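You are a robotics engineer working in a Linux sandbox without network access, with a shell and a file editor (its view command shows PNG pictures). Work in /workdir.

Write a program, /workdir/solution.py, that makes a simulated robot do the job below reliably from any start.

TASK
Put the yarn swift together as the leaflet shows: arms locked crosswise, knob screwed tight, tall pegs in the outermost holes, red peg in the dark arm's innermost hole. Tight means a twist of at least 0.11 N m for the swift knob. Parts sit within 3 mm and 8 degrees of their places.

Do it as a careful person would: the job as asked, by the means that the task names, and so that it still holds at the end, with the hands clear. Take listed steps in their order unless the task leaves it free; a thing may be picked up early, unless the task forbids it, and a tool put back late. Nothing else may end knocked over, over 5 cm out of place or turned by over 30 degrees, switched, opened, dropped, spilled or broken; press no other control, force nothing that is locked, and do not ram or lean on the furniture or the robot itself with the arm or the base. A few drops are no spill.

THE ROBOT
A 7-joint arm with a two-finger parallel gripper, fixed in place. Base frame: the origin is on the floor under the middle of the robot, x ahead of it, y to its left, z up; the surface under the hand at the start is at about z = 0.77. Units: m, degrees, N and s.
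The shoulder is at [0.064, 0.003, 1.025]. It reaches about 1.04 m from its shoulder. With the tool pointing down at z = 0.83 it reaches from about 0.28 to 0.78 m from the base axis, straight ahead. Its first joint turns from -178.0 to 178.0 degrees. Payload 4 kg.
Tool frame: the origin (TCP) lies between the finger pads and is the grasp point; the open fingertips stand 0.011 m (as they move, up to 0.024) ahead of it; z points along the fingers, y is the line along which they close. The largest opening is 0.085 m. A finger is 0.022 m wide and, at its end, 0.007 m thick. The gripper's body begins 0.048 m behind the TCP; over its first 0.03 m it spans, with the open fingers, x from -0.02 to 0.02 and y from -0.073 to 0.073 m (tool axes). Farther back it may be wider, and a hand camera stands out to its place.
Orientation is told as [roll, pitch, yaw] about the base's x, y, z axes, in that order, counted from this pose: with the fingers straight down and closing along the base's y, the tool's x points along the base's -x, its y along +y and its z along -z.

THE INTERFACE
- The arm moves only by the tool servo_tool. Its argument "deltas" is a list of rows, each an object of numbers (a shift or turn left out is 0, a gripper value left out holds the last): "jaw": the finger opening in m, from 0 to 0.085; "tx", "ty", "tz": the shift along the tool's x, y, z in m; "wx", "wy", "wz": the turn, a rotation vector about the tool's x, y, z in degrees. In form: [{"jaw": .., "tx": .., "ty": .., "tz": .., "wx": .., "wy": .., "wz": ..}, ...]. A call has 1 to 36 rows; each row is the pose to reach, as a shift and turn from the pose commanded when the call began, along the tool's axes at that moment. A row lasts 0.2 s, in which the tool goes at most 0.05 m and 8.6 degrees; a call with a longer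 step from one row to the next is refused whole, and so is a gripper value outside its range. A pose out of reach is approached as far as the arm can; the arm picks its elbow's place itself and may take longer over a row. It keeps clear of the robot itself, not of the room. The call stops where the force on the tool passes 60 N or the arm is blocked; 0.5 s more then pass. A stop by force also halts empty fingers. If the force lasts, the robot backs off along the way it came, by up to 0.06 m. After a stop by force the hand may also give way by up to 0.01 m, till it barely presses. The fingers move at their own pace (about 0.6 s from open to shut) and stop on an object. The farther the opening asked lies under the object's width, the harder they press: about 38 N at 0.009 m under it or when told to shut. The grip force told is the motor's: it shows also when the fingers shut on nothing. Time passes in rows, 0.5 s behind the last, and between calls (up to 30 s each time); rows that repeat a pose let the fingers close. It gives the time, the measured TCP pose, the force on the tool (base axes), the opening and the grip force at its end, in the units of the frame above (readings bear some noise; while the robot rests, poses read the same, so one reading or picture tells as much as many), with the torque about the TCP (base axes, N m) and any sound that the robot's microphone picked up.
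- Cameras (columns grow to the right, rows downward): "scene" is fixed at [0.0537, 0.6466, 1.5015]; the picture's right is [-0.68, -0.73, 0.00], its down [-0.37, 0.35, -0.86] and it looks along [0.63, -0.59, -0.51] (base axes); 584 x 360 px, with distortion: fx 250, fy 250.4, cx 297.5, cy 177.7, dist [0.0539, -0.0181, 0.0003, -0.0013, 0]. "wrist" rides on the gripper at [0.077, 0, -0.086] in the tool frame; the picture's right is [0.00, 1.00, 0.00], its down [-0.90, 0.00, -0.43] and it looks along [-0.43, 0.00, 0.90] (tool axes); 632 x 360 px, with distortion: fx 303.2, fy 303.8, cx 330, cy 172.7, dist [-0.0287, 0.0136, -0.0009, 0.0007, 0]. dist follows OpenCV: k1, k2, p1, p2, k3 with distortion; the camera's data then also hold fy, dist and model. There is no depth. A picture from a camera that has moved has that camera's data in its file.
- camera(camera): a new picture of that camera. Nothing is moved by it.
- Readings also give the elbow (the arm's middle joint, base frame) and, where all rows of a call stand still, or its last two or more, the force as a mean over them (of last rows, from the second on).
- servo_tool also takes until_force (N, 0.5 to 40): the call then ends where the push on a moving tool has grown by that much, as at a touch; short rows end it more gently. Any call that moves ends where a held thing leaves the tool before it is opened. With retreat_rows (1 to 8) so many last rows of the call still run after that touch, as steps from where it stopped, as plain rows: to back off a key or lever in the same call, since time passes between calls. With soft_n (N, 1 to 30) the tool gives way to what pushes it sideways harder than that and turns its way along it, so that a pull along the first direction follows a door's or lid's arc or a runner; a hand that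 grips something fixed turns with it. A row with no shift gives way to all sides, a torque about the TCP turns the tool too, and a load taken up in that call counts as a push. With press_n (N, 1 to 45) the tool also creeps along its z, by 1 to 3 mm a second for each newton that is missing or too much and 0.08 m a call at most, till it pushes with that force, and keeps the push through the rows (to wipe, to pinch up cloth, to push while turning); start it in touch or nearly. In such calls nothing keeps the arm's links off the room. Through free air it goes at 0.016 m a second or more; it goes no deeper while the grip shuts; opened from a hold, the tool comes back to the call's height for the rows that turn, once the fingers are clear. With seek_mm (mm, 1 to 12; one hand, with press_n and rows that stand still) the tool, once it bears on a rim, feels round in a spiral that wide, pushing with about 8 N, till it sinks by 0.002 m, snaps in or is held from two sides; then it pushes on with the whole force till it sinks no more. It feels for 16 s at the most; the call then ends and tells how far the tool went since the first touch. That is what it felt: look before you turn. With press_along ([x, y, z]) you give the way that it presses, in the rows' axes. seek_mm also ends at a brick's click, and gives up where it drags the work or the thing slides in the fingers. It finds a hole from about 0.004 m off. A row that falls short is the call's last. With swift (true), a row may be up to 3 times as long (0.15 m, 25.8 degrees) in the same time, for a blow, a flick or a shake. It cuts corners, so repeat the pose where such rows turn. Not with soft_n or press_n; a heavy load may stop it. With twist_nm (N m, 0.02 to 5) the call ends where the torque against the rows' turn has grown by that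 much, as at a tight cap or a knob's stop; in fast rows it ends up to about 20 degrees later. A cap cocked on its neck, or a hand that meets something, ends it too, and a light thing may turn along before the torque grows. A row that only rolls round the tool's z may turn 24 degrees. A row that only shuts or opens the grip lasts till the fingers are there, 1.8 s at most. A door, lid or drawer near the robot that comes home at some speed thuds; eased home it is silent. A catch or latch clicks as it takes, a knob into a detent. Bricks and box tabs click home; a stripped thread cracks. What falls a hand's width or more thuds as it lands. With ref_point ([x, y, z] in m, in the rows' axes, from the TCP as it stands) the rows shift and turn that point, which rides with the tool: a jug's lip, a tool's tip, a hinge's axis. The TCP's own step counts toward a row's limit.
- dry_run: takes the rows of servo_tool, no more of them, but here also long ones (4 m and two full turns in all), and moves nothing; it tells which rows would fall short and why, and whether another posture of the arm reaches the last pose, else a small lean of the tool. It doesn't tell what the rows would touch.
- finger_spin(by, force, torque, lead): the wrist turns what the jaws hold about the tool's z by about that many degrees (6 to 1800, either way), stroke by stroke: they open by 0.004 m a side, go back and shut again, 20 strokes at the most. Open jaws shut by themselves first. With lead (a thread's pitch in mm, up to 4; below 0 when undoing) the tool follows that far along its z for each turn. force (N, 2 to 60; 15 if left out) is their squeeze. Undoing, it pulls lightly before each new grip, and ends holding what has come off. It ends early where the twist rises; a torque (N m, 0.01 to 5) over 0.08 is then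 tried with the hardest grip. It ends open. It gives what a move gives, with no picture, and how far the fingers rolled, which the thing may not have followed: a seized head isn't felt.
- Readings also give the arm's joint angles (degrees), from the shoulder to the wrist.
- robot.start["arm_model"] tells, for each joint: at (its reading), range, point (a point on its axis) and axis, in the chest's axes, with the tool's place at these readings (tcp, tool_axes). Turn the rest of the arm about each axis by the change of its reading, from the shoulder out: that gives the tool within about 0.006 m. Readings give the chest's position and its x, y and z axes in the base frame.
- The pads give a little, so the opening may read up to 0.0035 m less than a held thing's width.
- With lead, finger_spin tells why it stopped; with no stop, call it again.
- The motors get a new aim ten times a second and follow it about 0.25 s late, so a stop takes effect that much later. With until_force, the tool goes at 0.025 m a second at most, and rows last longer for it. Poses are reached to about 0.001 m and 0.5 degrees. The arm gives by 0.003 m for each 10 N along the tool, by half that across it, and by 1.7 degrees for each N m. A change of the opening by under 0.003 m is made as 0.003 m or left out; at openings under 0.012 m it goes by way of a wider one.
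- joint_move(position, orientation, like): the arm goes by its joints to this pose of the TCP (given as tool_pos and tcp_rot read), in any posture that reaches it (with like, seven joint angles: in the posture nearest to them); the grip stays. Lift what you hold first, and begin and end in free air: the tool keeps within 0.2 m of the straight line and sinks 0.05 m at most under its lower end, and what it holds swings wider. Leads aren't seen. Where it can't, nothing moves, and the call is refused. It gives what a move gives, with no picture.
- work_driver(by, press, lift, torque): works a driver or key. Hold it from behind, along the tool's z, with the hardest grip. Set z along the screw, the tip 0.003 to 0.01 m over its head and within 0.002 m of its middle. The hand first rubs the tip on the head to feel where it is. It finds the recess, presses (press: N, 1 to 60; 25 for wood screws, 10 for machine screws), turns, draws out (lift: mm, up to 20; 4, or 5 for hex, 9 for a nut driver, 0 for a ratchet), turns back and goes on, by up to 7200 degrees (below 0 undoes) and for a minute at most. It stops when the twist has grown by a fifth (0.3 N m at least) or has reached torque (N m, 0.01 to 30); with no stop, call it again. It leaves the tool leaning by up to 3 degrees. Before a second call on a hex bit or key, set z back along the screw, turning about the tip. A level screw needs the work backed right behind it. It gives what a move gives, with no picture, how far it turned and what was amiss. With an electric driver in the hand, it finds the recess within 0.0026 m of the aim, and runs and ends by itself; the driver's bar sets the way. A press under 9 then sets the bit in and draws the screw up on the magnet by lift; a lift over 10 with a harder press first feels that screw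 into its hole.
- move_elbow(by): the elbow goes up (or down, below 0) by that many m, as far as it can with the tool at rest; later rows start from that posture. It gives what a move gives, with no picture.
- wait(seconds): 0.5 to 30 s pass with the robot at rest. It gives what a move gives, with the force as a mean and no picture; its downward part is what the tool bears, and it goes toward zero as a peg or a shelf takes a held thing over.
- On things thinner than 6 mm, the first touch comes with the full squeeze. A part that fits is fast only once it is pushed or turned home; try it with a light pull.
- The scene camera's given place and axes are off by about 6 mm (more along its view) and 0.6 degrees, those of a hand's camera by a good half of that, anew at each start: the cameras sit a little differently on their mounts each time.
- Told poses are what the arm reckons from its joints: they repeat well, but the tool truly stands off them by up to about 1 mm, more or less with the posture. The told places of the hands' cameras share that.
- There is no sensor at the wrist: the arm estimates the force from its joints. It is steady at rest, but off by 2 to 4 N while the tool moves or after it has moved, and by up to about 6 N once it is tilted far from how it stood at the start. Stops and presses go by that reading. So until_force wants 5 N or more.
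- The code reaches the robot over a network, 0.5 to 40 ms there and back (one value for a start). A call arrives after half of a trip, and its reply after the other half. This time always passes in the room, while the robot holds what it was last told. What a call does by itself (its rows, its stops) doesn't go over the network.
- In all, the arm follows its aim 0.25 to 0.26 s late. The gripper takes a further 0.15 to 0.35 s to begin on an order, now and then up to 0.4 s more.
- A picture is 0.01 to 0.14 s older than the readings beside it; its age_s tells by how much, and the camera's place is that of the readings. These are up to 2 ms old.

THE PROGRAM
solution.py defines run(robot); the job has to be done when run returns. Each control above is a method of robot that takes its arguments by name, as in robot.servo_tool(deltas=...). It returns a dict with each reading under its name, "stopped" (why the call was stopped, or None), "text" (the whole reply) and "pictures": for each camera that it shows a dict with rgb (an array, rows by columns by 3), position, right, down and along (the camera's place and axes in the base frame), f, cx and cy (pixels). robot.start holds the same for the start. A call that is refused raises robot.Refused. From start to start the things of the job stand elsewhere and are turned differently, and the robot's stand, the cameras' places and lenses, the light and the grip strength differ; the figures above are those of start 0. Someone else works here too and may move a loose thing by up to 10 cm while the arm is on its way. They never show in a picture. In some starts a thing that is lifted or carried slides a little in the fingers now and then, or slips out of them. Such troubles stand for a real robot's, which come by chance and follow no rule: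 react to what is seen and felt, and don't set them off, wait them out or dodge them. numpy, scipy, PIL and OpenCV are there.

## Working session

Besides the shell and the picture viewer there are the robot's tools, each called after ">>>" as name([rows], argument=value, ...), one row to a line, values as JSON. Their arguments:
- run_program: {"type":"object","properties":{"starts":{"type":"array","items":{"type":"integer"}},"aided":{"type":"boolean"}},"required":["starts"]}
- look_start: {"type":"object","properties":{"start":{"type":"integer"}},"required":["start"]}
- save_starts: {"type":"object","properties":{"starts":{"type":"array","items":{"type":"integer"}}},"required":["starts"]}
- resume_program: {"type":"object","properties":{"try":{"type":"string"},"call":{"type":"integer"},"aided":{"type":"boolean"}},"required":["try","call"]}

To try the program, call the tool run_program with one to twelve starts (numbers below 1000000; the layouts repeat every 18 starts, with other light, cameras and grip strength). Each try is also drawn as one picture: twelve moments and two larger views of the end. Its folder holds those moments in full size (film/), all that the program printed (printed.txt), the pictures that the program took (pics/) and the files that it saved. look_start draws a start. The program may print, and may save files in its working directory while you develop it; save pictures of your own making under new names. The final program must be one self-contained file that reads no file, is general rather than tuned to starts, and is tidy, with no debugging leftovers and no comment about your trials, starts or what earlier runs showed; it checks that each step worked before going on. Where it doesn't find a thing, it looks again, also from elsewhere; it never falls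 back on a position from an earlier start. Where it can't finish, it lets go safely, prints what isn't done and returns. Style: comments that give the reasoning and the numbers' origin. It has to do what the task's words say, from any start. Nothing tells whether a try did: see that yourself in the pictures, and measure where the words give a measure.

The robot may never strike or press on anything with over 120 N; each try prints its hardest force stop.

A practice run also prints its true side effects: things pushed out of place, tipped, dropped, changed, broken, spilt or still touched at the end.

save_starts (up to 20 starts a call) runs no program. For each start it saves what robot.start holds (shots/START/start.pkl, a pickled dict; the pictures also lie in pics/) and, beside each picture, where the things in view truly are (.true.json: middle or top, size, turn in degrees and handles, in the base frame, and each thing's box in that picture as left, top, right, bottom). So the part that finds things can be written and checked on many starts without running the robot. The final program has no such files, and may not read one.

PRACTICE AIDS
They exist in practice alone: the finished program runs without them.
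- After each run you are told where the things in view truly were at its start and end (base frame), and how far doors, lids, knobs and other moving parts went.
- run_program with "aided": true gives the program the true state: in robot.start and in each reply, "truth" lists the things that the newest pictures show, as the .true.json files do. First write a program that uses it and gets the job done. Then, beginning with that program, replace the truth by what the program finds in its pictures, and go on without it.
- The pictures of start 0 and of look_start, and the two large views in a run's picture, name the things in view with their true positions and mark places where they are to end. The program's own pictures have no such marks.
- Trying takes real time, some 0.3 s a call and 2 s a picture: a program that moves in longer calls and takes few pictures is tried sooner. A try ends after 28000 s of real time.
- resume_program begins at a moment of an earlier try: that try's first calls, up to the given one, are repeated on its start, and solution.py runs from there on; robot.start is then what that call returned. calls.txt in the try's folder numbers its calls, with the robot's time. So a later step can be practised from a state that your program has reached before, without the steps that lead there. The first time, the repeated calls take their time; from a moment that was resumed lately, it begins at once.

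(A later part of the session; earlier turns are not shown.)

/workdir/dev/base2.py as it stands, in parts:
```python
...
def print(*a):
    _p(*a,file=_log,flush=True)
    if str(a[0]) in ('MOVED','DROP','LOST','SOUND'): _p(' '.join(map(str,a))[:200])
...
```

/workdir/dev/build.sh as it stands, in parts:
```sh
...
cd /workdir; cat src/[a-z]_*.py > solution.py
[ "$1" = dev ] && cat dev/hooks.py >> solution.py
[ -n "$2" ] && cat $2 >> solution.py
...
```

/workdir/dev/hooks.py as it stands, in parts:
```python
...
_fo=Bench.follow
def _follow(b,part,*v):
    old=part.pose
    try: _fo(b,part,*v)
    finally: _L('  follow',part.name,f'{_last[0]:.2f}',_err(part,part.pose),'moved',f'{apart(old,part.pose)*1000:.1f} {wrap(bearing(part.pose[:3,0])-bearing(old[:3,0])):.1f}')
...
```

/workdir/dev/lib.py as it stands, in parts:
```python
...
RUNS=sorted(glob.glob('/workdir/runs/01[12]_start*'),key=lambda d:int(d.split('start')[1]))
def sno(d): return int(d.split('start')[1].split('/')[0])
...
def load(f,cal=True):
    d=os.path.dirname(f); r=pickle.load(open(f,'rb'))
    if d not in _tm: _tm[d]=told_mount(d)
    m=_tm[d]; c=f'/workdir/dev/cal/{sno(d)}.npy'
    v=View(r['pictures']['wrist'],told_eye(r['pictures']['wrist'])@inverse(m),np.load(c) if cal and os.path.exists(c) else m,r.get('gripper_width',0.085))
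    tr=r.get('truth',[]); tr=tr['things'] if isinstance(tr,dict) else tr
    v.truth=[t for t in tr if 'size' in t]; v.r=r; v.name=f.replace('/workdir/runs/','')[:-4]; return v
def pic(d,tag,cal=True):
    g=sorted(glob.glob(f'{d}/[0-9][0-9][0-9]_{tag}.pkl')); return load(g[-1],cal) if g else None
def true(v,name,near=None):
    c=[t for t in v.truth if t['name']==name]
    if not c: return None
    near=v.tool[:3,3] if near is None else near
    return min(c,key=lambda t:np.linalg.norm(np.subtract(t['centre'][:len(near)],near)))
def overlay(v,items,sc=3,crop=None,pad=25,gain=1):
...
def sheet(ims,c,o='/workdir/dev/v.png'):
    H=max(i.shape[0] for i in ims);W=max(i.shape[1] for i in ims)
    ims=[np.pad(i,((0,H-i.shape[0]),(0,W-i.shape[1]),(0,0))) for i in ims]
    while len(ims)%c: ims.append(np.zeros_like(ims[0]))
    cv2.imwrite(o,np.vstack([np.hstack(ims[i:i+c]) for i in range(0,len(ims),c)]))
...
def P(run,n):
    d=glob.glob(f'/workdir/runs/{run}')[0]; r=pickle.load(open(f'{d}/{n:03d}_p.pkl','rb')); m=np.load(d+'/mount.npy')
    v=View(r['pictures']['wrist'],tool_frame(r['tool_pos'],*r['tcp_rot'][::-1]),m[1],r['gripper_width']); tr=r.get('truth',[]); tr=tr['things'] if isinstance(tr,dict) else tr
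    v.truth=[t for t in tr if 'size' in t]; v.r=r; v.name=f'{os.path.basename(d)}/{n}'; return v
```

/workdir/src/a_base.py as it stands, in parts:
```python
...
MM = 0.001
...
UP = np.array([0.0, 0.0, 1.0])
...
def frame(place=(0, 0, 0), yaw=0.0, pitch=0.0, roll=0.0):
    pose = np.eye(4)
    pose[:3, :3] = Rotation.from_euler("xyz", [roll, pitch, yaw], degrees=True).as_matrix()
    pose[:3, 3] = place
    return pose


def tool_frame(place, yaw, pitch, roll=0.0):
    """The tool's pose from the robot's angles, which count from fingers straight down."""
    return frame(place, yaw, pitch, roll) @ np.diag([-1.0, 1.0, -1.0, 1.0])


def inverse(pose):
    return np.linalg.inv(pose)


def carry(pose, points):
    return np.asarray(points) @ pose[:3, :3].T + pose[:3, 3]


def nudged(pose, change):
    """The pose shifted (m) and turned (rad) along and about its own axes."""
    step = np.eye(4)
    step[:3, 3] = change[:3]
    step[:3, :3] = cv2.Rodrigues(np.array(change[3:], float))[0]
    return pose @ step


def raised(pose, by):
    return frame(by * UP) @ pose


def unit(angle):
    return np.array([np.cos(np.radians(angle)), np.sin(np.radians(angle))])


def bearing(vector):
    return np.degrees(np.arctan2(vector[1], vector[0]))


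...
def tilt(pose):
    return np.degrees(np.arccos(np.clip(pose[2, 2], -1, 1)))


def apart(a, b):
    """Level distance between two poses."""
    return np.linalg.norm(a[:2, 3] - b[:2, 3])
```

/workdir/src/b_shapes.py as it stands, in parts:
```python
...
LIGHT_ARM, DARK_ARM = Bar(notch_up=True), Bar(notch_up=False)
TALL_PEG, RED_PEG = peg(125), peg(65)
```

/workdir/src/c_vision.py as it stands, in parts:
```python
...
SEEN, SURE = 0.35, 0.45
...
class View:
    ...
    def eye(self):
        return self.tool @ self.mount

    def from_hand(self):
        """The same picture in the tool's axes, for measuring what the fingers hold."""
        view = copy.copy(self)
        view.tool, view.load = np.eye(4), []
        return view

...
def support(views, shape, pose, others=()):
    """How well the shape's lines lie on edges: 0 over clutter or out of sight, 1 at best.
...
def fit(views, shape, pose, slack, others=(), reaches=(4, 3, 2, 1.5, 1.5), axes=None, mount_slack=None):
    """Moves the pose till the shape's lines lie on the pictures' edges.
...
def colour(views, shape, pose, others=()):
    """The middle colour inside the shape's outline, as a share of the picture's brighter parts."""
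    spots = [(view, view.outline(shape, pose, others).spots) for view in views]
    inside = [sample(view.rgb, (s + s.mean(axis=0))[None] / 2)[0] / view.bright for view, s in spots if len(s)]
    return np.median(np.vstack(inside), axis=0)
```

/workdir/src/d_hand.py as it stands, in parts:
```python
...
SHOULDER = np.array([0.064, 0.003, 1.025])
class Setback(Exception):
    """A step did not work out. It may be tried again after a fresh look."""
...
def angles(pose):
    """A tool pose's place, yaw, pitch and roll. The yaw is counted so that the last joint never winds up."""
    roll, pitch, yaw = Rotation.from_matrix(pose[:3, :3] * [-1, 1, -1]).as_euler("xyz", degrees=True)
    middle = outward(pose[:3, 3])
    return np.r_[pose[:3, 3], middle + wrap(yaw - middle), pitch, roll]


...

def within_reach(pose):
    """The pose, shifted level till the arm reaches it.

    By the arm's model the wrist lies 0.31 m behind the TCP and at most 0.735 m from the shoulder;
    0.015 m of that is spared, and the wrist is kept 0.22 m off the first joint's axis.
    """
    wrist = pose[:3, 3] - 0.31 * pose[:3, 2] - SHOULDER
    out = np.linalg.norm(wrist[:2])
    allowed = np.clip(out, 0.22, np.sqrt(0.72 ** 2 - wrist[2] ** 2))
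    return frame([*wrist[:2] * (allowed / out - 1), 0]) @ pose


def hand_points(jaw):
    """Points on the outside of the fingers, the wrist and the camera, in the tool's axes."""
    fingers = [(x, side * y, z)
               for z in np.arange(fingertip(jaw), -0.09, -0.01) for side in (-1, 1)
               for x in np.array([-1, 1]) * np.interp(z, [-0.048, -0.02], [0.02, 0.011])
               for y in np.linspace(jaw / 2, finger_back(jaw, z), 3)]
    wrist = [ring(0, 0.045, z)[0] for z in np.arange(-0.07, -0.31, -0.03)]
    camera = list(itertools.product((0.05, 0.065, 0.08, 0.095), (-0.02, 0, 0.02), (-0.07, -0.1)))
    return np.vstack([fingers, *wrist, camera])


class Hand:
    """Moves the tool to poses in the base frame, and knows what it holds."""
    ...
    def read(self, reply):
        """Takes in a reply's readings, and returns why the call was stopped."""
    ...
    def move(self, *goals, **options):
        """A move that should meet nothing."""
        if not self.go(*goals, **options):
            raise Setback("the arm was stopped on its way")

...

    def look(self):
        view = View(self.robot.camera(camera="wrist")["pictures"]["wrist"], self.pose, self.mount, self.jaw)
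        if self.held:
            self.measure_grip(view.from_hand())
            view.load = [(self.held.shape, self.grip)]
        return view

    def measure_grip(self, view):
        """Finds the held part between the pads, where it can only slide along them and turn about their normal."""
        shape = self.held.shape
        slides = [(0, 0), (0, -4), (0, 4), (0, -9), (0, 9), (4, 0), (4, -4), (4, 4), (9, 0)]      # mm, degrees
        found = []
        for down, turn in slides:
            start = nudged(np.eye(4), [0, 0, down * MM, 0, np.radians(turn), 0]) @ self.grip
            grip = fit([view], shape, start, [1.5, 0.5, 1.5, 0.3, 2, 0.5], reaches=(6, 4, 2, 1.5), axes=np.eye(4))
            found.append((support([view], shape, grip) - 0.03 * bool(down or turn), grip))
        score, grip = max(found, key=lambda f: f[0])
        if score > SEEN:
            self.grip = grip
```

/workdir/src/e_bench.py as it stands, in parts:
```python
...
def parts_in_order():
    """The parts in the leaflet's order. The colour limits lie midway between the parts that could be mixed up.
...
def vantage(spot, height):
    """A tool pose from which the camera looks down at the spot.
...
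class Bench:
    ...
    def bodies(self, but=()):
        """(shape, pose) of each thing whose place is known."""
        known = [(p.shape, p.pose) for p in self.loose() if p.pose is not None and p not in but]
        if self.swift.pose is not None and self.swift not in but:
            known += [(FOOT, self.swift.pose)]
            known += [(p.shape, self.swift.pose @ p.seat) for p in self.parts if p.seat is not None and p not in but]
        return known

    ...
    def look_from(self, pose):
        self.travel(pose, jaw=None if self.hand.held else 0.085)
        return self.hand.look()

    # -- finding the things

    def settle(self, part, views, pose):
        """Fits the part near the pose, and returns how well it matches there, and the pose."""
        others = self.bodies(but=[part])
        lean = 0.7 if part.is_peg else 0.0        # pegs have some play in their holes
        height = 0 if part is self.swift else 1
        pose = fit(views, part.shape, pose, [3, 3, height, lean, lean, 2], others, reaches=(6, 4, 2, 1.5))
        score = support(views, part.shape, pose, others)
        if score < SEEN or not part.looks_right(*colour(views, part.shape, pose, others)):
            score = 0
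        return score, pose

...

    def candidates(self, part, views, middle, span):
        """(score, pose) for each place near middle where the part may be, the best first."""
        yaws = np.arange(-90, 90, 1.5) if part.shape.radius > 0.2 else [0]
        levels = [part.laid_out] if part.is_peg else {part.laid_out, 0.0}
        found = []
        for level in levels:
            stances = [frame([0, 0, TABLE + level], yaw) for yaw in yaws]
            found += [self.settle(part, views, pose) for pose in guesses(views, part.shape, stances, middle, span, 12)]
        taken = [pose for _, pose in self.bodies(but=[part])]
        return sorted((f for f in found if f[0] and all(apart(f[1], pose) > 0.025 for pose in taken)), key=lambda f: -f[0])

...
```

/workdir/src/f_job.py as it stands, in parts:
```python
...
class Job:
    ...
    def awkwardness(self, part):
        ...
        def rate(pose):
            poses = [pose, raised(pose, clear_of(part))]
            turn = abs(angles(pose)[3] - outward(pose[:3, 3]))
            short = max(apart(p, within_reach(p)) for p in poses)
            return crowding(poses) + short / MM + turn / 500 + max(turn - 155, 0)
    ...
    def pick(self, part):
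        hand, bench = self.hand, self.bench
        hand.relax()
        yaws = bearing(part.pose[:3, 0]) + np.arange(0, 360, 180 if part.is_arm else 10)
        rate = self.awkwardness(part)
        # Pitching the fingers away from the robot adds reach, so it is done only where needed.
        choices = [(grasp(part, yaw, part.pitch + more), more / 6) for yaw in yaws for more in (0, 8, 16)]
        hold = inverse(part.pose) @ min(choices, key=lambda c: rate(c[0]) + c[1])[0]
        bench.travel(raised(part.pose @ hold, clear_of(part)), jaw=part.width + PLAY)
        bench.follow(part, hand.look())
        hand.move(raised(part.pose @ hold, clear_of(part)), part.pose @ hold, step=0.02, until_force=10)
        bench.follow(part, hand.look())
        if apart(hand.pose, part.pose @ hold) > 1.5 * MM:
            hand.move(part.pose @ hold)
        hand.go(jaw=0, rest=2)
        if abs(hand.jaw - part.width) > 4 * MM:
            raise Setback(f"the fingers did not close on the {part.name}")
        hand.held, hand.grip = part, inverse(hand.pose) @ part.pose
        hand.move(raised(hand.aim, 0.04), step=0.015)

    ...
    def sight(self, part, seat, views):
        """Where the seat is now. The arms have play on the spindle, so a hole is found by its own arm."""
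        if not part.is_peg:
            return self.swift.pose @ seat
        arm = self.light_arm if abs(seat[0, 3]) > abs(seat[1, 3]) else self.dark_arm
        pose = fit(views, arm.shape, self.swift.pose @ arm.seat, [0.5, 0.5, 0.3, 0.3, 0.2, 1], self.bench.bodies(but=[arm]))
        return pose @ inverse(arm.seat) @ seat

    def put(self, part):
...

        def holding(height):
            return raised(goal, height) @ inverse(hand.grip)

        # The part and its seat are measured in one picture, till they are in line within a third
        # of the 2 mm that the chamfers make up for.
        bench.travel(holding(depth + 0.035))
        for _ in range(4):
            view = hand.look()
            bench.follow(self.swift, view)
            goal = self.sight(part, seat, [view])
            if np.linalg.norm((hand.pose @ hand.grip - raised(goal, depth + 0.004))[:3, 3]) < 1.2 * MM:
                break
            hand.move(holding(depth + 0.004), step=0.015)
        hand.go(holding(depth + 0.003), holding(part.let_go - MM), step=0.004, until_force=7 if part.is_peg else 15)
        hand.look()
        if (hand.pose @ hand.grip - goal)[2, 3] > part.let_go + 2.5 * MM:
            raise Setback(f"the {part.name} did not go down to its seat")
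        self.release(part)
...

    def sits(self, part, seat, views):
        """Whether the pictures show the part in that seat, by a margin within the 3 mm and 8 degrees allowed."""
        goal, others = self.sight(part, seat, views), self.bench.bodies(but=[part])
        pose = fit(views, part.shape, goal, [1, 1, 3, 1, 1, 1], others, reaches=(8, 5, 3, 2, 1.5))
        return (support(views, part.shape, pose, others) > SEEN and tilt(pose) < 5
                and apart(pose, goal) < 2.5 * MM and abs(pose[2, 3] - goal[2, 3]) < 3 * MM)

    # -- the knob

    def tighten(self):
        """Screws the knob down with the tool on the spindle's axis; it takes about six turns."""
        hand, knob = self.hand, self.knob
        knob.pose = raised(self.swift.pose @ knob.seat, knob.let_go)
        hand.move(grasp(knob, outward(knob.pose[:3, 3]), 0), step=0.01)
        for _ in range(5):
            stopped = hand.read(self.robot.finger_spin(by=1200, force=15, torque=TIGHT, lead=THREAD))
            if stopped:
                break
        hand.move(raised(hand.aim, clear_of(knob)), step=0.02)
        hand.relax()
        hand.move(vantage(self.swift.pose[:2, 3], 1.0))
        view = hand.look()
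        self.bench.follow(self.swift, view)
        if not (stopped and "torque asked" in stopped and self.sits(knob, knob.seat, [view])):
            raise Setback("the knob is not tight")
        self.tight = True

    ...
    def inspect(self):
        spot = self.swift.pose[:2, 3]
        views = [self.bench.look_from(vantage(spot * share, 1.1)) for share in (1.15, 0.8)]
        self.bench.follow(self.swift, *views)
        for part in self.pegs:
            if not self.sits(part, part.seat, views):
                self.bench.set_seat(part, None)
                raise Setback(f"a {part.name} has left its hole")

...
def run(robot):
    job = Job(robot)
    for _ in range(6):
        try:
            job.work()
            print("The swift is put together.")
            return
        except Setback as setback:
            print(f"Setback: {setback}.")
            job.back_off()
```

```bash
cd /workdir; for s in 0 1; do sed -n '/finger_spin/,$p' runs/018_start$s/log.txt | grep -v "cand\|, 1.12, \|, 1.0, " | head -$((30+s*22)) | cut -c1-215; echo; done
```

```text
[ 322.0 c137 p54] CALL finger_spin None [0.4378, -0.0223, 0.8954] [0.3, 2.2, -0.6] 0.0532 ['fingers rolled: 950.0', 'strokes: 6']
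[ 382.7 c138 p54] CALL finger_spin None [0.438, -0.0221, 0.8918] [0.3, 0.5, 0.4] 0.0528 ['fingers rolled: 720.0', 'strokes: 5']
[ 436.5 c139 p54] CALL finger_spin the twist at the wrist rose to the torque asked for [0.4377, -0.0214, 0.8898] [1.0, 0.1, 1.4] 0.0524 ['fingers rolled: 476.0', 'strokes: 5']
[ 439.8 c141 p54] CALL move_elbow None [0.4373, -0.0218, 0.9449] [-0.1, 1.5, 0.0] 0.0524 ['out of reach, approached as far as the arm can: row 1']
[ 443.9 c143 p55]   follow foot 0.52 err [-0.4  0.7 -0.2] tilt 0.0/0 moved 0.7 -1.4
[ 443.9 c143 p55]   sits knob True 0.78 err [-0.5  0.5  0.3] tilt 0.1/0 off nominal [-0.1 -0.2  0.3]
[ 443.9 c143 p55] PICK tall peg [0.387, 0.268, 0.779]
[ 448.7 c144 p55]   at [0.388, 0.265, 0.952, 100.0, -18.0, -0.0]
[ 448.7 c145 p56]   follow tall peg 0.54 err [-0.1  1.3 -0.3] tilt 0.6/0 moved 2.2 -0.0
[ 452.7 c147 p57]   follow tall peg 0.55 err [-0.1 -0.4 -0.1] tilt 0.7/0 moved 1.6 0.0
[ 456.5 c150 p57] PUT tall peg
[ 461.9 c152 p57]   at [0.588, -0.171, 0.982, 164.916, -18.126, -0.12]
[ 461.9 c153 p58]   grip tall peg 0.64 err [0.7 0.  1.2] tilt 0.5/0 w 0.016 in tool [28.3  0.  92.3]
[ 461.9 c153 p58]   follow foot 0.73 err [ 0.2  0.6 -0.2] tilt 0.0/0 moved 0.7 -2.3
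[ 463.7 c155 p59]   grip tall peg 0.67 err [0.  0.2 1. ] tilt 0.2/0 w 0.016 in tool [28.4 -0.  91.8]
[ 463.7 c155 p59]   follow foot 0.75 err [-0.3  1.2 -0.2] tilt 0.0/0 moved 0.8 -0.0
[ 465.0 c157 p60]   grip tall peg 0.69 err [0.1 0.3 1.4] tilt 0.5/0 w 0.016 in tool [28.6 -0.  91.3]
[ 465.0 c157 p60]   follow foot 0.76 err [-0.2  1.3 -0.2] tilt 0.0/0 moved 0.2 -0.0
[ 467.2 c159 p61]   grip tall peg 0.55 err [0.7 0.3 2.6] tilt 0.4/1 w 0.016 in tool [29.1  0.1 90.3]
[ 470.4 c162 p62]   sits tall peg True 0.78 err [1.3 0.2 2.2] tilt 0.5/0 off nominal [ 0.1 -0.   1.7]
[ 470.4 c162 p62] PICK tall peg [0.384, 0.318, 0.779]
[ 471.3 c163 p62] CALL servo_tool None [0.5828, -0.1766, 1.0201] [-1.3, 2.3, 0.6] 0.0344 ['out of reach, approached as far as the arm can: row 1 (row 1: joint 6 at its end (1 is at the shoulder); short by 0.005 m an
[ 471.3 c163 p62] SETBACK the arm was stopped on its way
[ 475.1 c166 p62] CALL servo_tool None [0.5819, -0.1768, 1.0316] [-1.3, 0.8, -0.1] 0.0851 ['out of reach, approached as far as the arm can: row 1 (row 1: joint 6 at its end (1 is at the shoulder); short by 0.015 m a
[ 475.1 c166 p62] SETBACK the arm was stopped on its way
[ 477.9 c169 p62] CALL servo_tool None [0.5798, -0.1762, 1.0389] [0.6, 0.8, 0.4] 0.0851 ['out of reach, approached as far as the arm can: row 1 (row 1: joint 6 at its end (1 is at the shoulder); short by 0.023 m and
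[ 477.9 c169 p62] SETBACK the arm was stopped on its way
[ 480.6 c172 p62] CALL servo_tool None [0.5775, -0.1758, 1.0437] [0.0, 1.3, 0.3] 0.0851 ['out of reach, approached as far as the arm can: row 1 (row 1: joint 6 at its end (1 is at the shoulder); short by 0.022 m and
[ 480.6 c172 p62] SETBACK the arm was stopped on its way
[ 483.4 c175 p62] CALL servo_tool None [0.5768, -0.175, 1.0485] [0.5, 1.6, -0.5] 0.0851 ['out of reach, approached as far as the arm can: row 1 (row 1: joint 6 at its end (1 is at the shoulder); short by 0.021 m and

[ 308.3 c130 p51] CALL finger_spin None [0.5906, 0.0505, 0.8977] [0.4, 0.5, -1.1] 0.0536 ['fingers rolled: 920.0', 'strokes: 6']
[ 422.6 c132 p51] CALL finger_spin the twist at the wrist rose to the torque asked for [0.5904, 0.0506, 0.8988] [0.0, 1.3, -3.2] 0.052 ['fingers rolled: 502.0', 'strokes: 5']
[ 425.0 c134 p51] CALL move_elbow None [0.5901, 0.0508, 0.954] [-1.8, 2.2, -1.6] 0.052 ['out of reach, approached as far as the arm can: row 1']
[ 429.5 c136 p52]   follow foot 0.79 err [ 0.4 -0.6 -0.2] tilt 0.0/0 moved 0.4 -1.6
[ 429.5 c136 p52]   sits knob True 0.80 err [-0.1 -0.9 -0.2] tilt 0.3/0 off nominal [-0.5 -0.3 -0.2]
[ 429.5 c136 p52] PICK tall peg [0.491, 0.26, 0.779]
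[ 434.6 c137 p52]   at [0.491, 0.257, 0.951, 90.0, -18.0, 0.0]
[ 434.6 c138 p53]   follow tall peg 0.53 err [ 0.3 -0.4 -0.9] tilt 0.3/0 moved 0.9 -0.0
[ 438.6 c140 p54]   follow tall peg 0.50 err [ 0.2 -1.4 -0.3] tilt 0.4/0 moved 0.6 -0.0
[ 441.8 c142 p54] PUT tall peg
[ 447.1 c144 p54]   at [0.747, -0.089, 0.982, 58.82, -17.529, -0.194]
[ 447.1 c145 p55]   grip tall peg 0.63 err [-0.3 -1.3  0.6] tilt 0.4/1 w 0.016 in tool [28.   0.3 92.2]
[ 447.1 c145 p55]   follow foot 0.79 err [ 1.6  1.6 -0.2] tilt 0.0/0 moved 2.5 0.2
[ 448.8 c147 p56]   grip tall peg 0.64 err [-0.3  0.1  0.4] tilt 0.3/0 w 0.016 in tool [28.1  0.3 92.3]
[ 448.8 c147 p56]   follow foot 0.80 err [ 1.5  2.1 -0.2] tilt 0.0/0 moved 0.5 -0.0
[ 451.1 c149 p57]   grip tall peg 0.55 err [-0.7 -0.4  1.2] tilt 0.3/0 w 0.016 in tool [28.1  0.2 92. ]
[ 454.3 c152 p58]   sits tall peg True 0.71 err [-0.4  0.   0.5] tilt 0.0/0 off nominal [ 0.6  0.8 -0. ]
[ 454.3 c152 p58] PICK tall peg [0.493, 0.31, 0.78]
[ 459.9 c154 p58]   at [0.493, 0.308, 0.953, 99.999, -18.0, 0.0]
[ 459.9 c155 p59]   follow tall peg 0.49 err [ 0.1 -0.1  0.2] tilt 0.3/0 moved 0.9 0.0
[ 463.9 c157 p60]   follow tall peg 0.49 err [ 0.3 -1.5  0.2] tilt 0.5/0 moved 1.2 0.0
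[ 467.1 c159 p60] PUT tall peg
[ 471.6 c160 p60]   at [0.454, -0.105, 0.983, 168.817, -17.386, 0.465]
[ 471.6 c161 p61]   grip tall peg 0.64 err [ 1.  -1.2  1.1] tilt 1.0/1 w 0.0156 in tool [29.9  0.1 92.5]
[ 471.6 c161 p61]   follow foot 0.69 err [ 0.  -0.7 -0.2] tilt 0.0/0 moved 3.2 0.3
[ 473.2 c163 p62]   grip tall peg 0.58 err [ 0.6 -1.2  2.3] tilt 0.6/0 w 0.0156 in tool [30.   0.  91.9]
[ 473.2 c163 p62]   follow foot 0.75 err [ 2.3 -2.7 -0.2] tilt 0.0/0 moved 3.0 -0.9
[ 474.3 c165 p63]   grip tall peg 0.55 err [ 0.6 -1.3  2.5] tilt 0.4/1 w 0.0156 in tool [30.2  0.  91.4]
[ 474.3 c165 p63]   follow foot 0.74 err [ 2.2 -2.6 -0.2] tilt 0.0/0 moved 0.1 0.0
[ 475.5 c167 p64]   grip tall peg 0.61 err [ 1.1 -0.9 -0.9] tilt 3.2/1 w 0.0156 in tool [35.   0.1 93.2]
[ 475.5 c167 p64]   follow foot 0.73 err [ 2.3 -2.6 -0.2] tilt 0.0/0 moved 0.1 0.0
[ 478.6 c169 p64] CALL servo_tool stopped in row 7: the force on the tool changed by as much as was asked; the commanded pose now lies on the row's line, as far along as the tool got [0.4557, -0.1091, 0.9395] [0.5, 
[ 478.6 c170 p65]   grip tall peg 0.60 err [ 1.3 -1.3 -0.5] tilt 1.3/4 w 0.0156 in tool [36.7  0.1 92.5]
[ 478.6 c170 p65] SETBACK the tall peg did not go down to its seat
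[ 480.3 c171 p65] PUT tall peg
[ 481.8 c172 p65]   at [0.456, -0.109, 0.984, 168.4, -23.517, 0.367]
[ 481.8 c173 p66]   grip tall peg 0.73 err [ 0.1 -0.9  1.4] tilt 4.0/5 w 0.0156 in tool [30.   0.3 93.1]
[ 481.8 c173 p66]   follow foot 0.71 err [-0.1 -0.4 -0.2] tilt 0.0/0 moved 3.2 0.9
[ 483.4 c175 p67]   grip tall peg 0.59 err [-1.2 -0.8 -0.9] tilt 0.4/1 w 0.0156 in tool [29.2  0.4 95.4]
[ 483.4 c175 p67]   follow foot 0.76 err [ 2.3 -2.5 -0.2] tilt 0.0/0 moved 3.2 -0.9
[ 484.6 c177 p68]   grip tall peg 0.59 err [-0.5 -1.   0.5] tilt 0.3/1 w 0.0156 in tool [29.6  0.4 93.9]
[ 484.6 c177 p68]   follow foot 0.71 err [ 2.6 -2.6 -0.2] tilt 0.0/0 moved 0.3 -0.1
[ 485.7 c179 p69]   grip tall peg 0.60 err [-1.8 -0.7 -1.6] tilt 0.1/1 w 0.0156 in tool [29.   0.5 96.2]
[ 485.7 c179 p69]   follow foot 0.72 err [ 2.1 -2.2 -0.2] tilt 0.0/0 moved 0.6 0.1
[ 488.8 c182 p70]   grip tall peg 0.50 err [-1.5 -1.  -0.3] tilt 0.5/1 w 0.0156 in tool [29.6  0.5 94.4]
[ 492.2 c185 p71]   sits tall peg False 0.75 err [ 1.6 -1.1  3.8] tilt 1.0/0 off nominal [ 0.5 -0.5  3.3]
[ 492.2 c185 p71] SETBACK the tall peg is not in its place
[ 595.7 c227 p90] SETBACK the tall peg is nowhere to be seen
[ 712.1 c270 p109] SETBACK the tall peg is nowhere to be seen
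[ 721.2 c273 p109] CALL move_elbow None [0.4314, 0.3744, 0.9998] [-0.9, 1.5, -3.2] 0.0852 ['out of reach, approached as far as the arm can: row 1']
[ 778.2 c289 p116] CALL move_elbow None [0.4632, 0.3806, 1.0006] [0.1, 0.6, -1.7] 0.0852 ['out of reach, approached as far as the arm can: row 1']
[ 830.9 c316 p128] SETBACK the tall peg is nowhere to be seen
```

```bash
cd /workdir/dev; cat > c15.py <<'E'
from lib import *
ims=[]
for n in (61,62,64):
    v=P('018_start1',n); h=v.from_hand(); t=true(v,'tall swift peg'); ta=true(v,'light swift arm')
    g=inverse(v.tool)@frame(np.array(t['centre'])-.0625*UP+[0.0004,-.0008,0])
    g=fit([h],TALL_PEG,g,[1.5,.5,0,.3,2,.5],reaches=(6,4,2,1.5),axes=np.eye(4)); v.load=[(TALL_PEG,g)]
    a=fit([v],LIGHT_ARM,frame([.5907,.0503,.832],ta['yaw']),[.5,.5,.3,.3,.2,1],reaches=(8,6,4,2,1.5))
    print(g[:3,3]*1000,support([h],TALL_PEG,g),ta,a[:3,3],Rotation.from_matrix(a[:3,:3]).as_euler('xyz',degrees=True))
    im=overlay(v,[(TALL_PEG,v.tool@g),(LIGHT_ARM,a)],sc=3); ims.append(im[:,450:1450])
sheet(ims[:2],2)
E
python c15.py
```

```text
[29.62  0.05 93.54] 0.6248975790161977 {'name': 'light swift arm', 'centre': [0.591, 0.051, 0.841], 'size': [0.46, 0.032, 0.018], 'yaw': 49.0, 'tilt': 0, 'foot_top_z': [0.832, 0.85]} [0.59 0.05 0.83] [ 0.01  0.   49.11]
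[29.54  0.11 94.13] 0.6046835153504776 {'name': 'light swift arm', 'centre': [0.591, 0.051, 0.841], 'size': [0.46, 0.032, 0.018], 'yaw': 49.0, 'tilt': 0, 'foot_top_z': [0.832, 0.85]} [0.59 0.05 0.83] [ 0.04  0.   49.1 ]
[29.45  0.2  93.97] 0.6014673319163706 {'name': 'light swift arm', 'centre': [0.591, 0.051, 0.841], 'size': [0.46, 0.032, 0.018], 'yaw': 49.0, 'tilt': 0, 'foot_top_z': [0.832, 0.85]} [0.59 0.05 0.83] [ 0.04 -0.02 49.15]
```

View /workdir/dev/v.png

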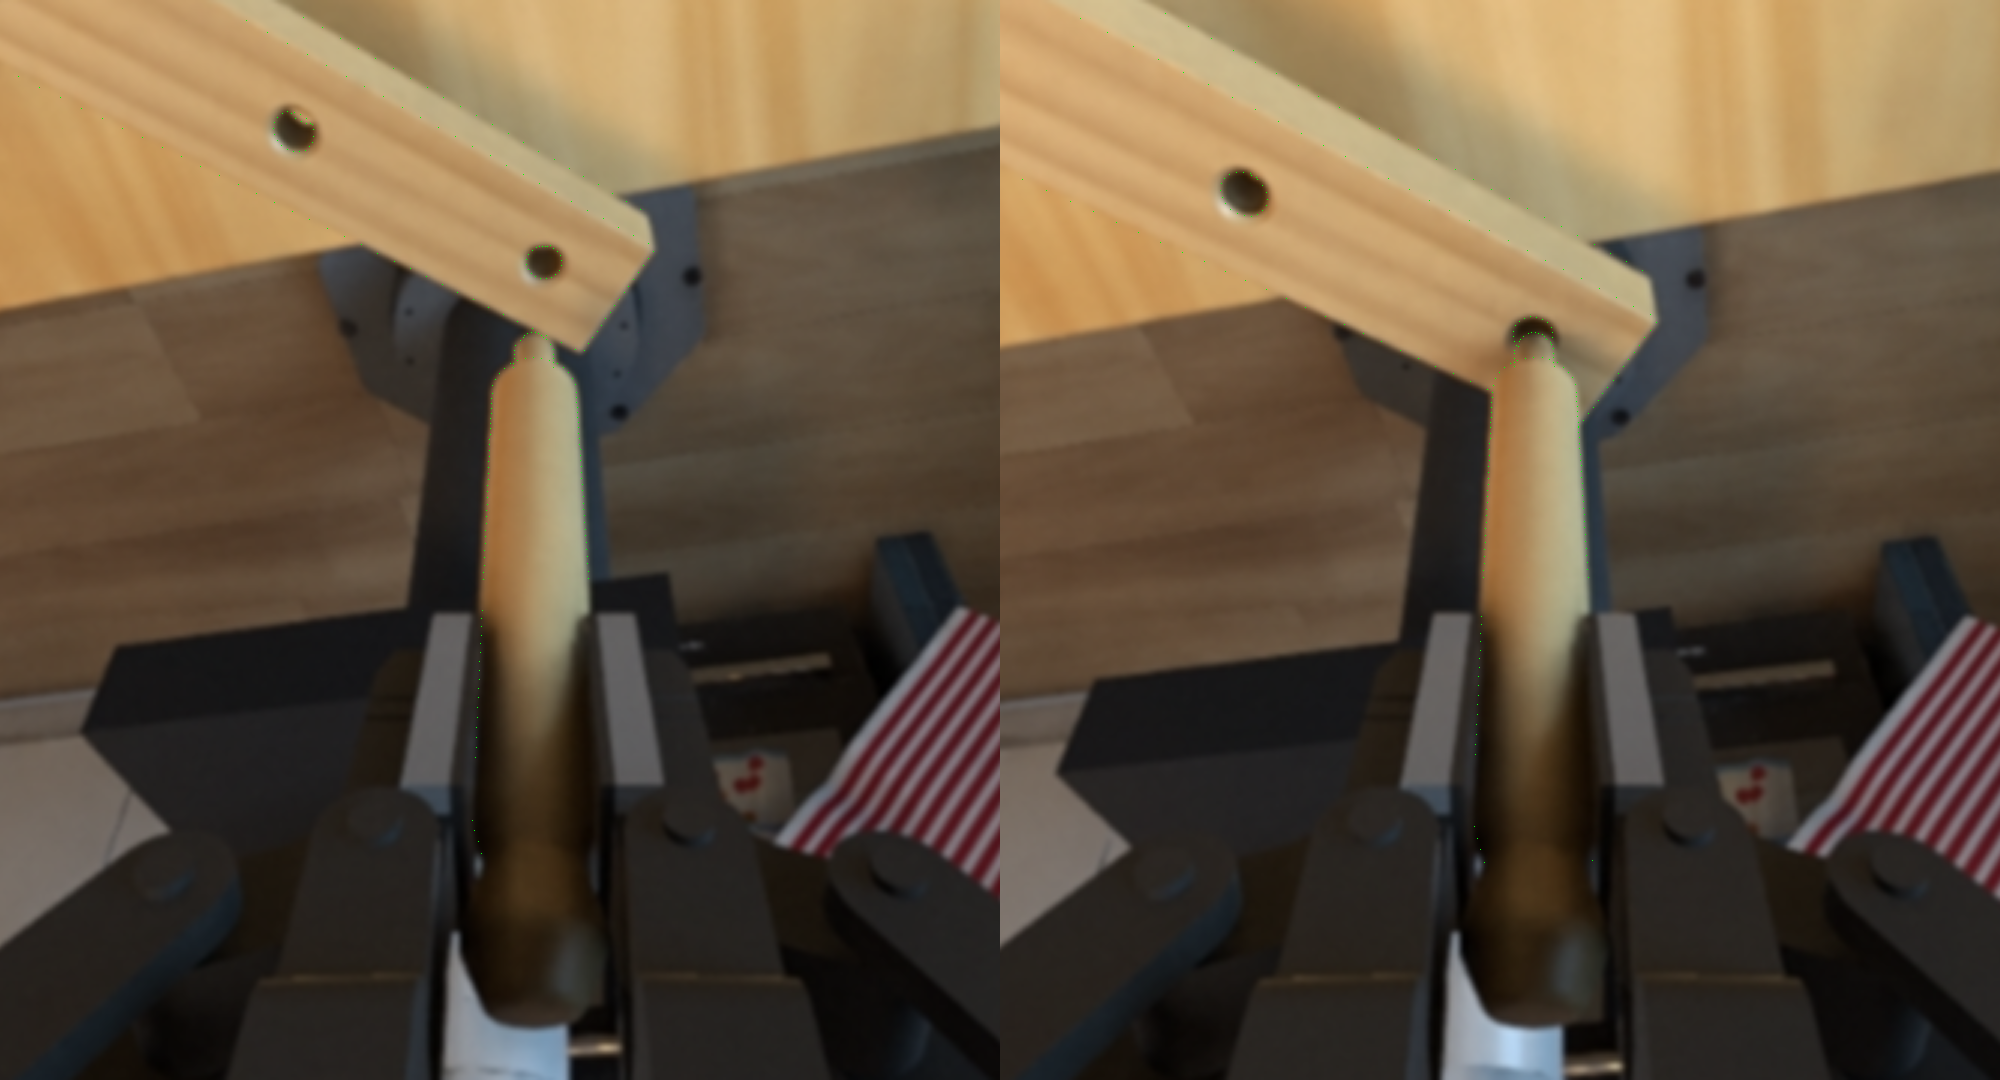

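```bash
cd /workdir/dev; cat > c15.py <<'E'
from lib import *
ims=[]
for run,n,an in (('018_start1',71,'light swift arm'),('018_start0',62,'dark swift arm')):
    v=P(run,n); t=true(v,'tall swift peg'); ta=true(v,an); S=LIGHT_ARM if 'light' in an else DARK_ARM
    a=fit([v],S,frame([*(np.array(ta['centre'][:2])+[0,-.0005]),.832],ta['yaw']),[.5,.5,0,0,0,1],reaches=(8,6,4,2,1.5))
    g=min((frame(carry(a,[x,0,.001])) for x in (-.21,.21)),key=lambda g:np.linalg.norm(g[:2,3]-t['centre'][:2]))
    for sl in ([1,1,3,1,1,1],[0,0,3,1,1,0],[0,0,0,1,1,0]):
        p=fit([v],TALL_PEG,g,sl,[(S,a)],reaches=(8,5,3,2,1.5)); print((p-g)[:3,3]*1000,tilt(p),support([v],TALL_PEG,p,[(S,a)]),t)
    ims.append(overlay(v,[(TALL_PEG,p,[(S,a)])],sc=4,crop=(140,200),gain=1.3))
sheet(ims,2)
E
python c15.py
```

```text
[ 0.97 -0.51  3.37] 1.010599160295362 0.7575786868634022 {'name': 'tall swift peg', 'centre': [0.453, -0.108, 0.895], 'size': [0.016, 0.016, 0.125], 'yaw': -25.0, 'tilt': 0, 'foot_top_z': [0.833, 0.958]}
[0.   0.   2.72] 1.2603664017012501 0.72047387116865 {'name': 'tall swift peg', 'centre': [0.453, -0.108, 0.895], 'size': [0.016, 0.016, 0.125], 'yaw': -25.0, 'tilt': 0, 'foot_top_z': [0.833, 0.958]}
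[0. 0. 0.] 0.1013846020679193 0.7522812748402714 {'name': 'tall swift peg', 'centre': [0.453, -0.108, 0.895], 'size': [0.016, 0.016, 0.125], 'yaw': -25.0, 'tilt': 0, 'foot_top_z': [0.833, 0.958]}
[0.39 0.12 1.87] 0.5334447182412873 0.7818019311743234 {'name': 'tall swift peg', 'centre': [0.579, -0.176, 0.895], 'size': [0.016, 0.016, 0.125], 'yaw': -24.0, 'tilt': 0, 'foot_top_z': [0.833, 0.958]}
[0.   0.   1.33] 0.44419622032883754 0.7812568115567847 {'name': 'tall swift peg', 'centre': [0.579, -0.176, 0.895], 'size': [0.016, 0.016, 0.125], 'yaw': -24.0, 'tilt': 0, 'foot_top_z': [0.833, 0.958]}
[0. 0. 0.] 0.2234966735126628 0.7824935537383442 {'name': 'tall swift peg', 'centre': [0.579, -0.176, 0.895], 'size': [0.016, 0.016, 0.125], 'yaw': -24.0, 'tilt': 0, 'foot_top_z': [0.833, 0.958]}
```

View /workdir/dev/v.png

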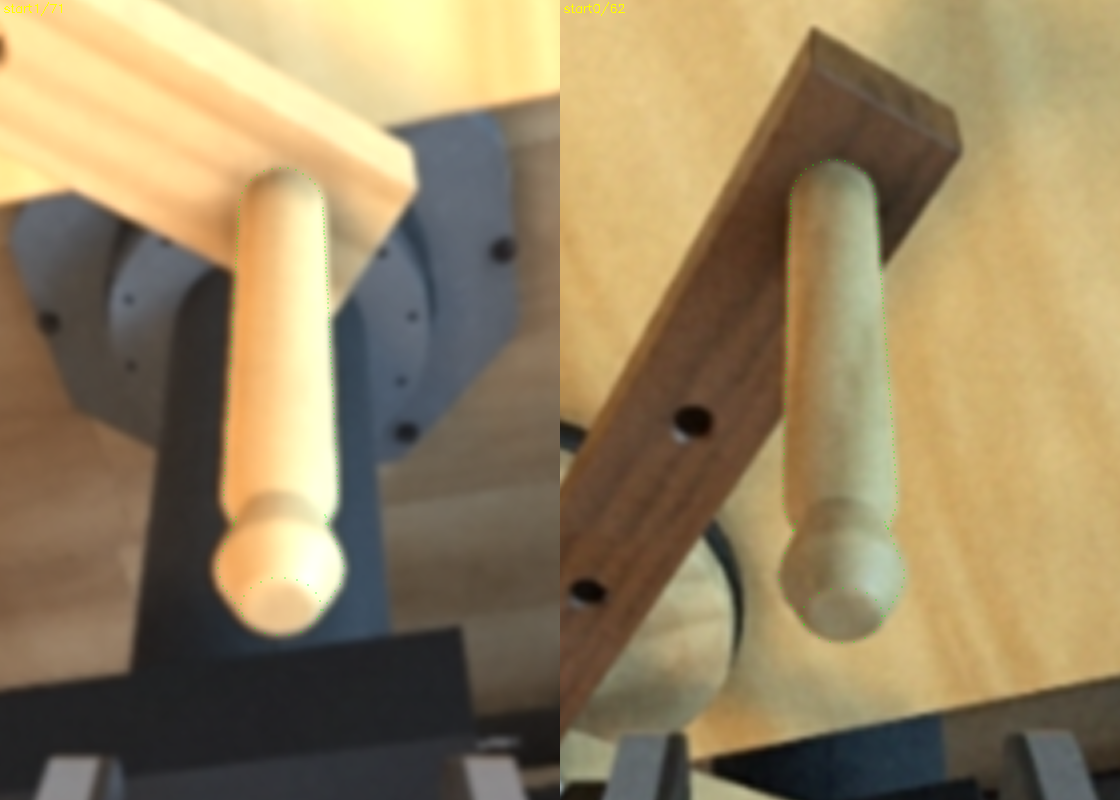

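```bash
cd /workdir; python - <<'E'
p='src/d_hand.py'; c=open(p).read()
old=c[c.index("def within_reach"):c.index("def hand_points")]
c=c.replace(old,'''def within_reach(pose):
    """The pose, tilted outward and shifted level as far as the arm needs to reach it.

    By the arm's model, upper arm and forearm are 0.421 and 0.314 m long, and the wrist lies 0.31 m
    behind the TCP and bends by 117 degrees at most. Some 0.015 m and 7 degrees of that are spared,
    and the wrist is kept 0.22 m off the first joint's axis.
    """
    for _ in range(2):
        wrist = pose[:3, 3] - 0.31 * pose[:3, 2] - SHOULDER
        way, up = unit(bearing(wrist)), wrist[2]
        out = np.clip(way @ wrist[:2], 0.22, np.sqrt(0.72 ** 2 - up ** 2))
        span = np.hypot(out, up)
        slope = np.arctan2(up, out) - np.arccos((span ** 2 + 0.314 ** 2 - 0.421 ** 2) / (2 * span * 0.314))
        bend = np.arccos(pose[:3, 2] @ [*np.cos(slope) * way, np.sin(slope)])
        pose = frame([*out * way - wrist[:2], 0]) @ pose
        pose[:3, :3] = cv2.Rodrigues(max(bend - np.radians(110), 0) * np.array([way[1], -way[0], 0]))[0] @ pose[:3, :3]
    return pose


''')
old=c[c.index("    def measure_grip"):]
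c=c.replace(old,'''    def measure_grip(self, view):
        """Finds the held part between the pads, where it can slide along them and turn about their normal.

        One picture tells distance poorly, so the part is taken to have slid out only if that fits clearly better.
        """
        shape, pads, found = self.held.shape, frame([0, 0, 0.012]), []
        for out, turn in itertools.product((0, 4, 8, 13), (0, -4, 4, -10, 10)):        # mm, degrees
            start = nudged(pads, [0, 0, out * MM, 0, np.radians(turn), 0]) @ inverse(pads) @ self.grip
            grip = fit([view], shape, start, [1, 0.5, bool(out), 0.3, 2, 0.5], reaches=(6, 4, 2, 1.5), axes=pads)
            found.append((support([view], shape, grip) - 0.1 * bool(out) - 0.06 * bool(turn), grip))
        score, grip = max(found, key=lambda f: f[0])
        if score > SEEN:
            self.grip = grip


''')
open(p,'w').write(c)
p='src/e_bench.py'; c=open(p).read()
old=c[c.index("    def settle"):c.index("    def candidates")]
c=c.replace(old,'''    def settle(self, part, views, pose, shift=3):
        """Fits the part near the pose, at that height, and returns how well it matches there, and the pose."""
        others = self.bodies(but=[part])
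        lean = 0.5 if part.is_peg else 0.0        # pegs have some play in their holes
        pose = fit(views, part.shape, pose, [shift, shift, 0, lean, lean, 2], others, reaches=(6, 4, 2, 1.5))
        score = support(views, part.shape, pose, others)
        if score < SEEN or not part.looks_right(*colour(views, part.shape, pose, others)):
            score = 0
        return score, pose

    def follow(self, part, views, shift=3):
        """Brings the part's pose up to date; it must still be about where it was."""
        score, pose = self.settle(part, views, part.pose, shift)
        if not score:
            raise Setback(f"the {part.name} is no longer where it was")
        part.pose = pose

''')
open(p,'w').write(c)
p='src/f_job.py'; c=open(p).read()
c=c.replace("bench.follow(part, hand.look())","bench.follow(part, [hand.look()])")
c=c.replace("short = max(apart(p, within_reach(p)) for p in poses)","short = max(np.abs(within_reach(p) - p).max() for p in poses)")
c=c.replace("[0.5, 0.5, 0.3, 0.3, 0.2, 1], self.bench.bodies(but=[arm]))","[0.3, 0.3, 0, 0, 0, 1], self.bench.bodies(but=[arm]))")
c=c.replace('''            bench.follow(self.swift, view)
            goal =''','''            bench.follow(self.swift, [view], shift=0 if part.is_peg else 3)     # an arm's end shows only the turn
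            goal =''')
c=c.replace('''        hand.look()
        if (hand.pose @ hand.grip - goal)[2, 3] > part.let_go + 2.5 * MM:
            raise Setback(f"the {part.name} did not go down to its seat")
''','''        height = (hand.pose @ hand.grip - goal)[2, 3]
        if height > part.let_go + 2.5 * MM:
            raise Setback(f"the {part.name} did not go down to its seat")
        # A peg that misses its hole may swing aside in the fingers instead of stopping the hand.
        if part.is_peg and not self.sits(part, raised(seat, height), [hand.look(at_load=False)]):
            raise Setback(f"the {part.name} missed its hole")
''')
old=c[c.index("        pose = fit(views, part.shape, goal, [1, 1, 3"):c.index("    # -- the knob")]
c=c.replace(old,'''        pose = fit(views, part.shape, goal, [1, 1, 0, 1, 1, 1], others, reaches=(6, 4, 2, 1.5))
        return support(views, part.shape, pose, others) > SEEN and tilt(pose) < 5 and apart(pose, goal) < 2 * MM

''')
c=c.replace('''        """Whether the pictures show the part in that seat, by a margin within the 3 mm and 8 degrees allowed."""''','''        """Whether the pictures show the part in that seat. Seen aslant, one that stands too high seems shifted."""''')
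c=c.replace('''        hand.move(vantage(self.swift.pose[:2, 3], 1.0))
        view = hand.look()
        self.bench.follow(self.swift, view)
''','''        view = hand.look()
        self.bench.follow(self.swift, [view])
''')
c=c.replace("self.bench.follow(self.swift, *views)","self.bench.follow(self.swift, views)")
open(p,'w').write(c)
p='src/d_hand.py'; c=open(p).read()
c=c.replace("    def look(self):","    def look(self, at_load=True):").replace("        if self.held:\n            self.measure_grip","        if self.held and at_load:\n            self.measure_grip")
open(p,'w').write(c)
p='dev/hooks.py'; c=open(p).read()
c=c.replace("def _follow(b,part,*v):","def _follow(b,part,v,**k):").replace("_fo(b,part,*v)","_fo(b,part,v,**k)")
open(p,'w').write(c)
E
sed -i 's/for _ in range(6):\n        try/X/' src/f_job.py; python - <<'E'
p='/workdir/src/f_job.py'; c=open(p).read()
c=c.replace("    for _ in range(6):\n        try","    for _ in range(3):\n        try"); open(p,'w').write(c)
E
cd dev; cat > c16.py <<'E'
from lib import *
# wrist bend model vs. readings, and slides in old data
E=[]
for f in glob.glob('/workdir/runs/018_start*/*_p.pkl')[::3]:
    r=pickle.load(open(f,'rb')); pose=tool_frame(r['tool_pos'],*r['tcp_rot'][::-1])
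    wrist = pose[:3, 3] - 0.31 * pose[:3, 2] - SHOULDER; way,up=unit(bearing(wrist)),wrist[2]; out=way@wrist[:2]; span=np.hypot(out,up)
    slope = np.arctan2(up, out) - np.arccos((span ** 2 + 0.314 ** 2 - 0.421 ** 2) / (2 * span * 0.314)); bend = np.degrees(np.arccos(pose[:3, 2] @ [*np.cos(slope) * way, np.sin(slope)]))
    E.append((bend,r['joint angles'][5],r['joint angles'][2]))
E=np.array(E); print(E[np.argsort(-E[:,1])[:6]].T, np.abs(E[:,0]-E[:,1]).max())
p=tool_frame([0.5828, -0.1766, 1.04],165,-18); print(angles(within_reach(p)))
h=Hand.__new__(Hand); PP={p.name:p for p in parts_in_order()}
for d in RUNS:
  out=[]
  for tag,nm,tn in (('light','light arm','light swift arm'),('dark','dark arm','dark swift arm')):
    v=pic(d,tag+'_grip'); w=pic(d,tag+'_over')
    if w is None: continue
    t=true(v,tn); part=PP[nm]; a=fit([v],part.shape,frame([*t['centre'][:2],.79],t['yaw']),[3,3,0,0,0,2],reaches=(6,4,2,1.5))
    h.held,h.grip=part,inverse(v.tool)@a; t0=time.time(); h.measure_grip(w.from_hand()); t=true(w,tn); q=w.tool@h.grip
    out.append(f"{tag} tilt {tilt(q):.1f}/{t['tilt']} err {(carry(q,[0,0,.009])-t['centre'])*1000} s {support([w.from_hand()],part.shape,h.grip):.2f} {time.time()-t0:.1f}s")
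  print(sno(d),*out)
E
python c16.py
```

```text
[[107.94 101.19  63.41  92.02  93.15  85.35]
 [108.7  101.7   95.6   95.    93.4   85.6 ]
 [  0.5    0.7   44.2   20.     5.5    5.5 ]] 34.853110634327365
[  0.58  -0.18   1.04 164.88  -9.86   0.5 ]
0 light tilt 0.4/0 err [ 0.25  0.09 -0.28] s 0.81 0.2s dark tilt 0.4/0 err [ 0.23  0.7  -0.09] s 0.74 0.1s
1 light tilt 0.6/0 err [ 0.55 -1.61  0.  ] s 0.81 0.2s dark tilt 0.9/0 err [ 0.53 -1.33 -0.27] s 0.75 0.1s
4
5 light tilt 0.6/0 err [-0.19 -1.09 -0.47] s 0.79 0.2s dark tilt 10.8/6 err [-1.06 -0.24  2.14] s 0.81 0.1s
6 light tilt 0.0/0 err [-0.33 -1.39  0.49] s 0.68 0.2s dark tilt 0.5/0 err [-1.39 -0.66  0.14] s 0.73 0.1s
7 light tilt 0.2/0 err [ 0.64  0.77 -0.28] s 0.69 0.2s dark tilt 0.2/0 err [ 0.22  0.24 -0.42] s 0.78 0.1s
8 light tilt 0.7/0 err [0.23 1.11 0.19] s 0.63 0.2s dark tilt 1.0/0 err [-1.33  0.55 -0.1 ] s 0.73 0.1s
9 light tilt 0.4/0 err [ 0.2  -1.84 -0.67] s 0.70 0.2s dark tilt 0.8/0 err [-0.11 -0.38 -0.5 ] s 0.72 0.1s
10 light tilt 0.7/0 err [-0.63  0.73 -0.56] s 0.66 0.2s dark tilt 0.9/1 err [-0.31  1.19 -0.24] s 0.77 0.1s
11 light tilt 0.5/0 err [-0.23 -1.48  0.18] s 0.66 0.2s dark tilt 11.2/6 err [-0.78 -0.65  0.54] s 0.76 0.1s
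12 light tilt 0.3/0 err [-0.85 -0.46 -0.35] s 0.79 0.2s dark tilt 0.6/0 err [-1.25 -0.59  0.4 ] s 0.75 0.1s
13 light tilt 0.1/0 err [-0.55 -0.52  0.35] s 0.73 0.2s dark tilt 0.8/0 err [-0.49  0.1  -0.42] s 0.76 0.1s
14 light tilt 4.1/2 err [0.26 1.12 0.58] s 0.63 0.2s dark tilt 0.4/0 err [-0.23  0.71 -0.86] s 0.78 0.1s
15 light tilt 0.5/0 err [-0.64 -1.92 -0.67] s 0.69 0.2s dark tilt 0.5/0 err [-1.26 -0.91 -0.96] s 0.71 0.1s
16 light tilt 5.7/3 err [-0.23 -0.16  0.53] s 0.65 0.2s dark tilt 6.1/4 err [-0.73 -0.23  0.88] s 0.78 0.1s
17
```

```bash
cd /workdir/dev; cat > c17.py <<'E'
from lib import *
for s,tag in ((5,'dark'),(11,'dark'),(14,'light'),(16,'light')):
    d=[d for d in RUNS if sno(d)==s][0]
    for k in ('lift','way','over','hover','in'):
        w=pic(d,f'{tag}_{k}'); t=true(w,tag+' swift arm'); e=t['foot_top_z'][1]-t['foot_top_z'][0]
        print(s,k,t['tilt'],round(np.degrees(np.arcsin((e-.018)/.46)),1),end=' | ')
    print()
E
python c17.py
```

```text
5 lift 0 0.1 | 5 way 0 0.0 | 5 over 6 5.7 | 5 hover 6 5.7 | 5 in 5 5.0 | 
11 lift 0 0.2 | 11 way 0 0.4 | 11 over 6 6.1 | 11 hover 6 6.0 | 11 in 6 5.7 | 
14 lift 0 0.1 | 14 way 0 0.1 | 14 over 2 2.2 | 14 hover 2 2.4 | 14 in 2 1.9 | 
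16 lift 0 0.2 | 16 way 4 3.6 | 16 over 3 3.2 | 16 hover 3 3.5 | 16 in 3 2.7 | 
```

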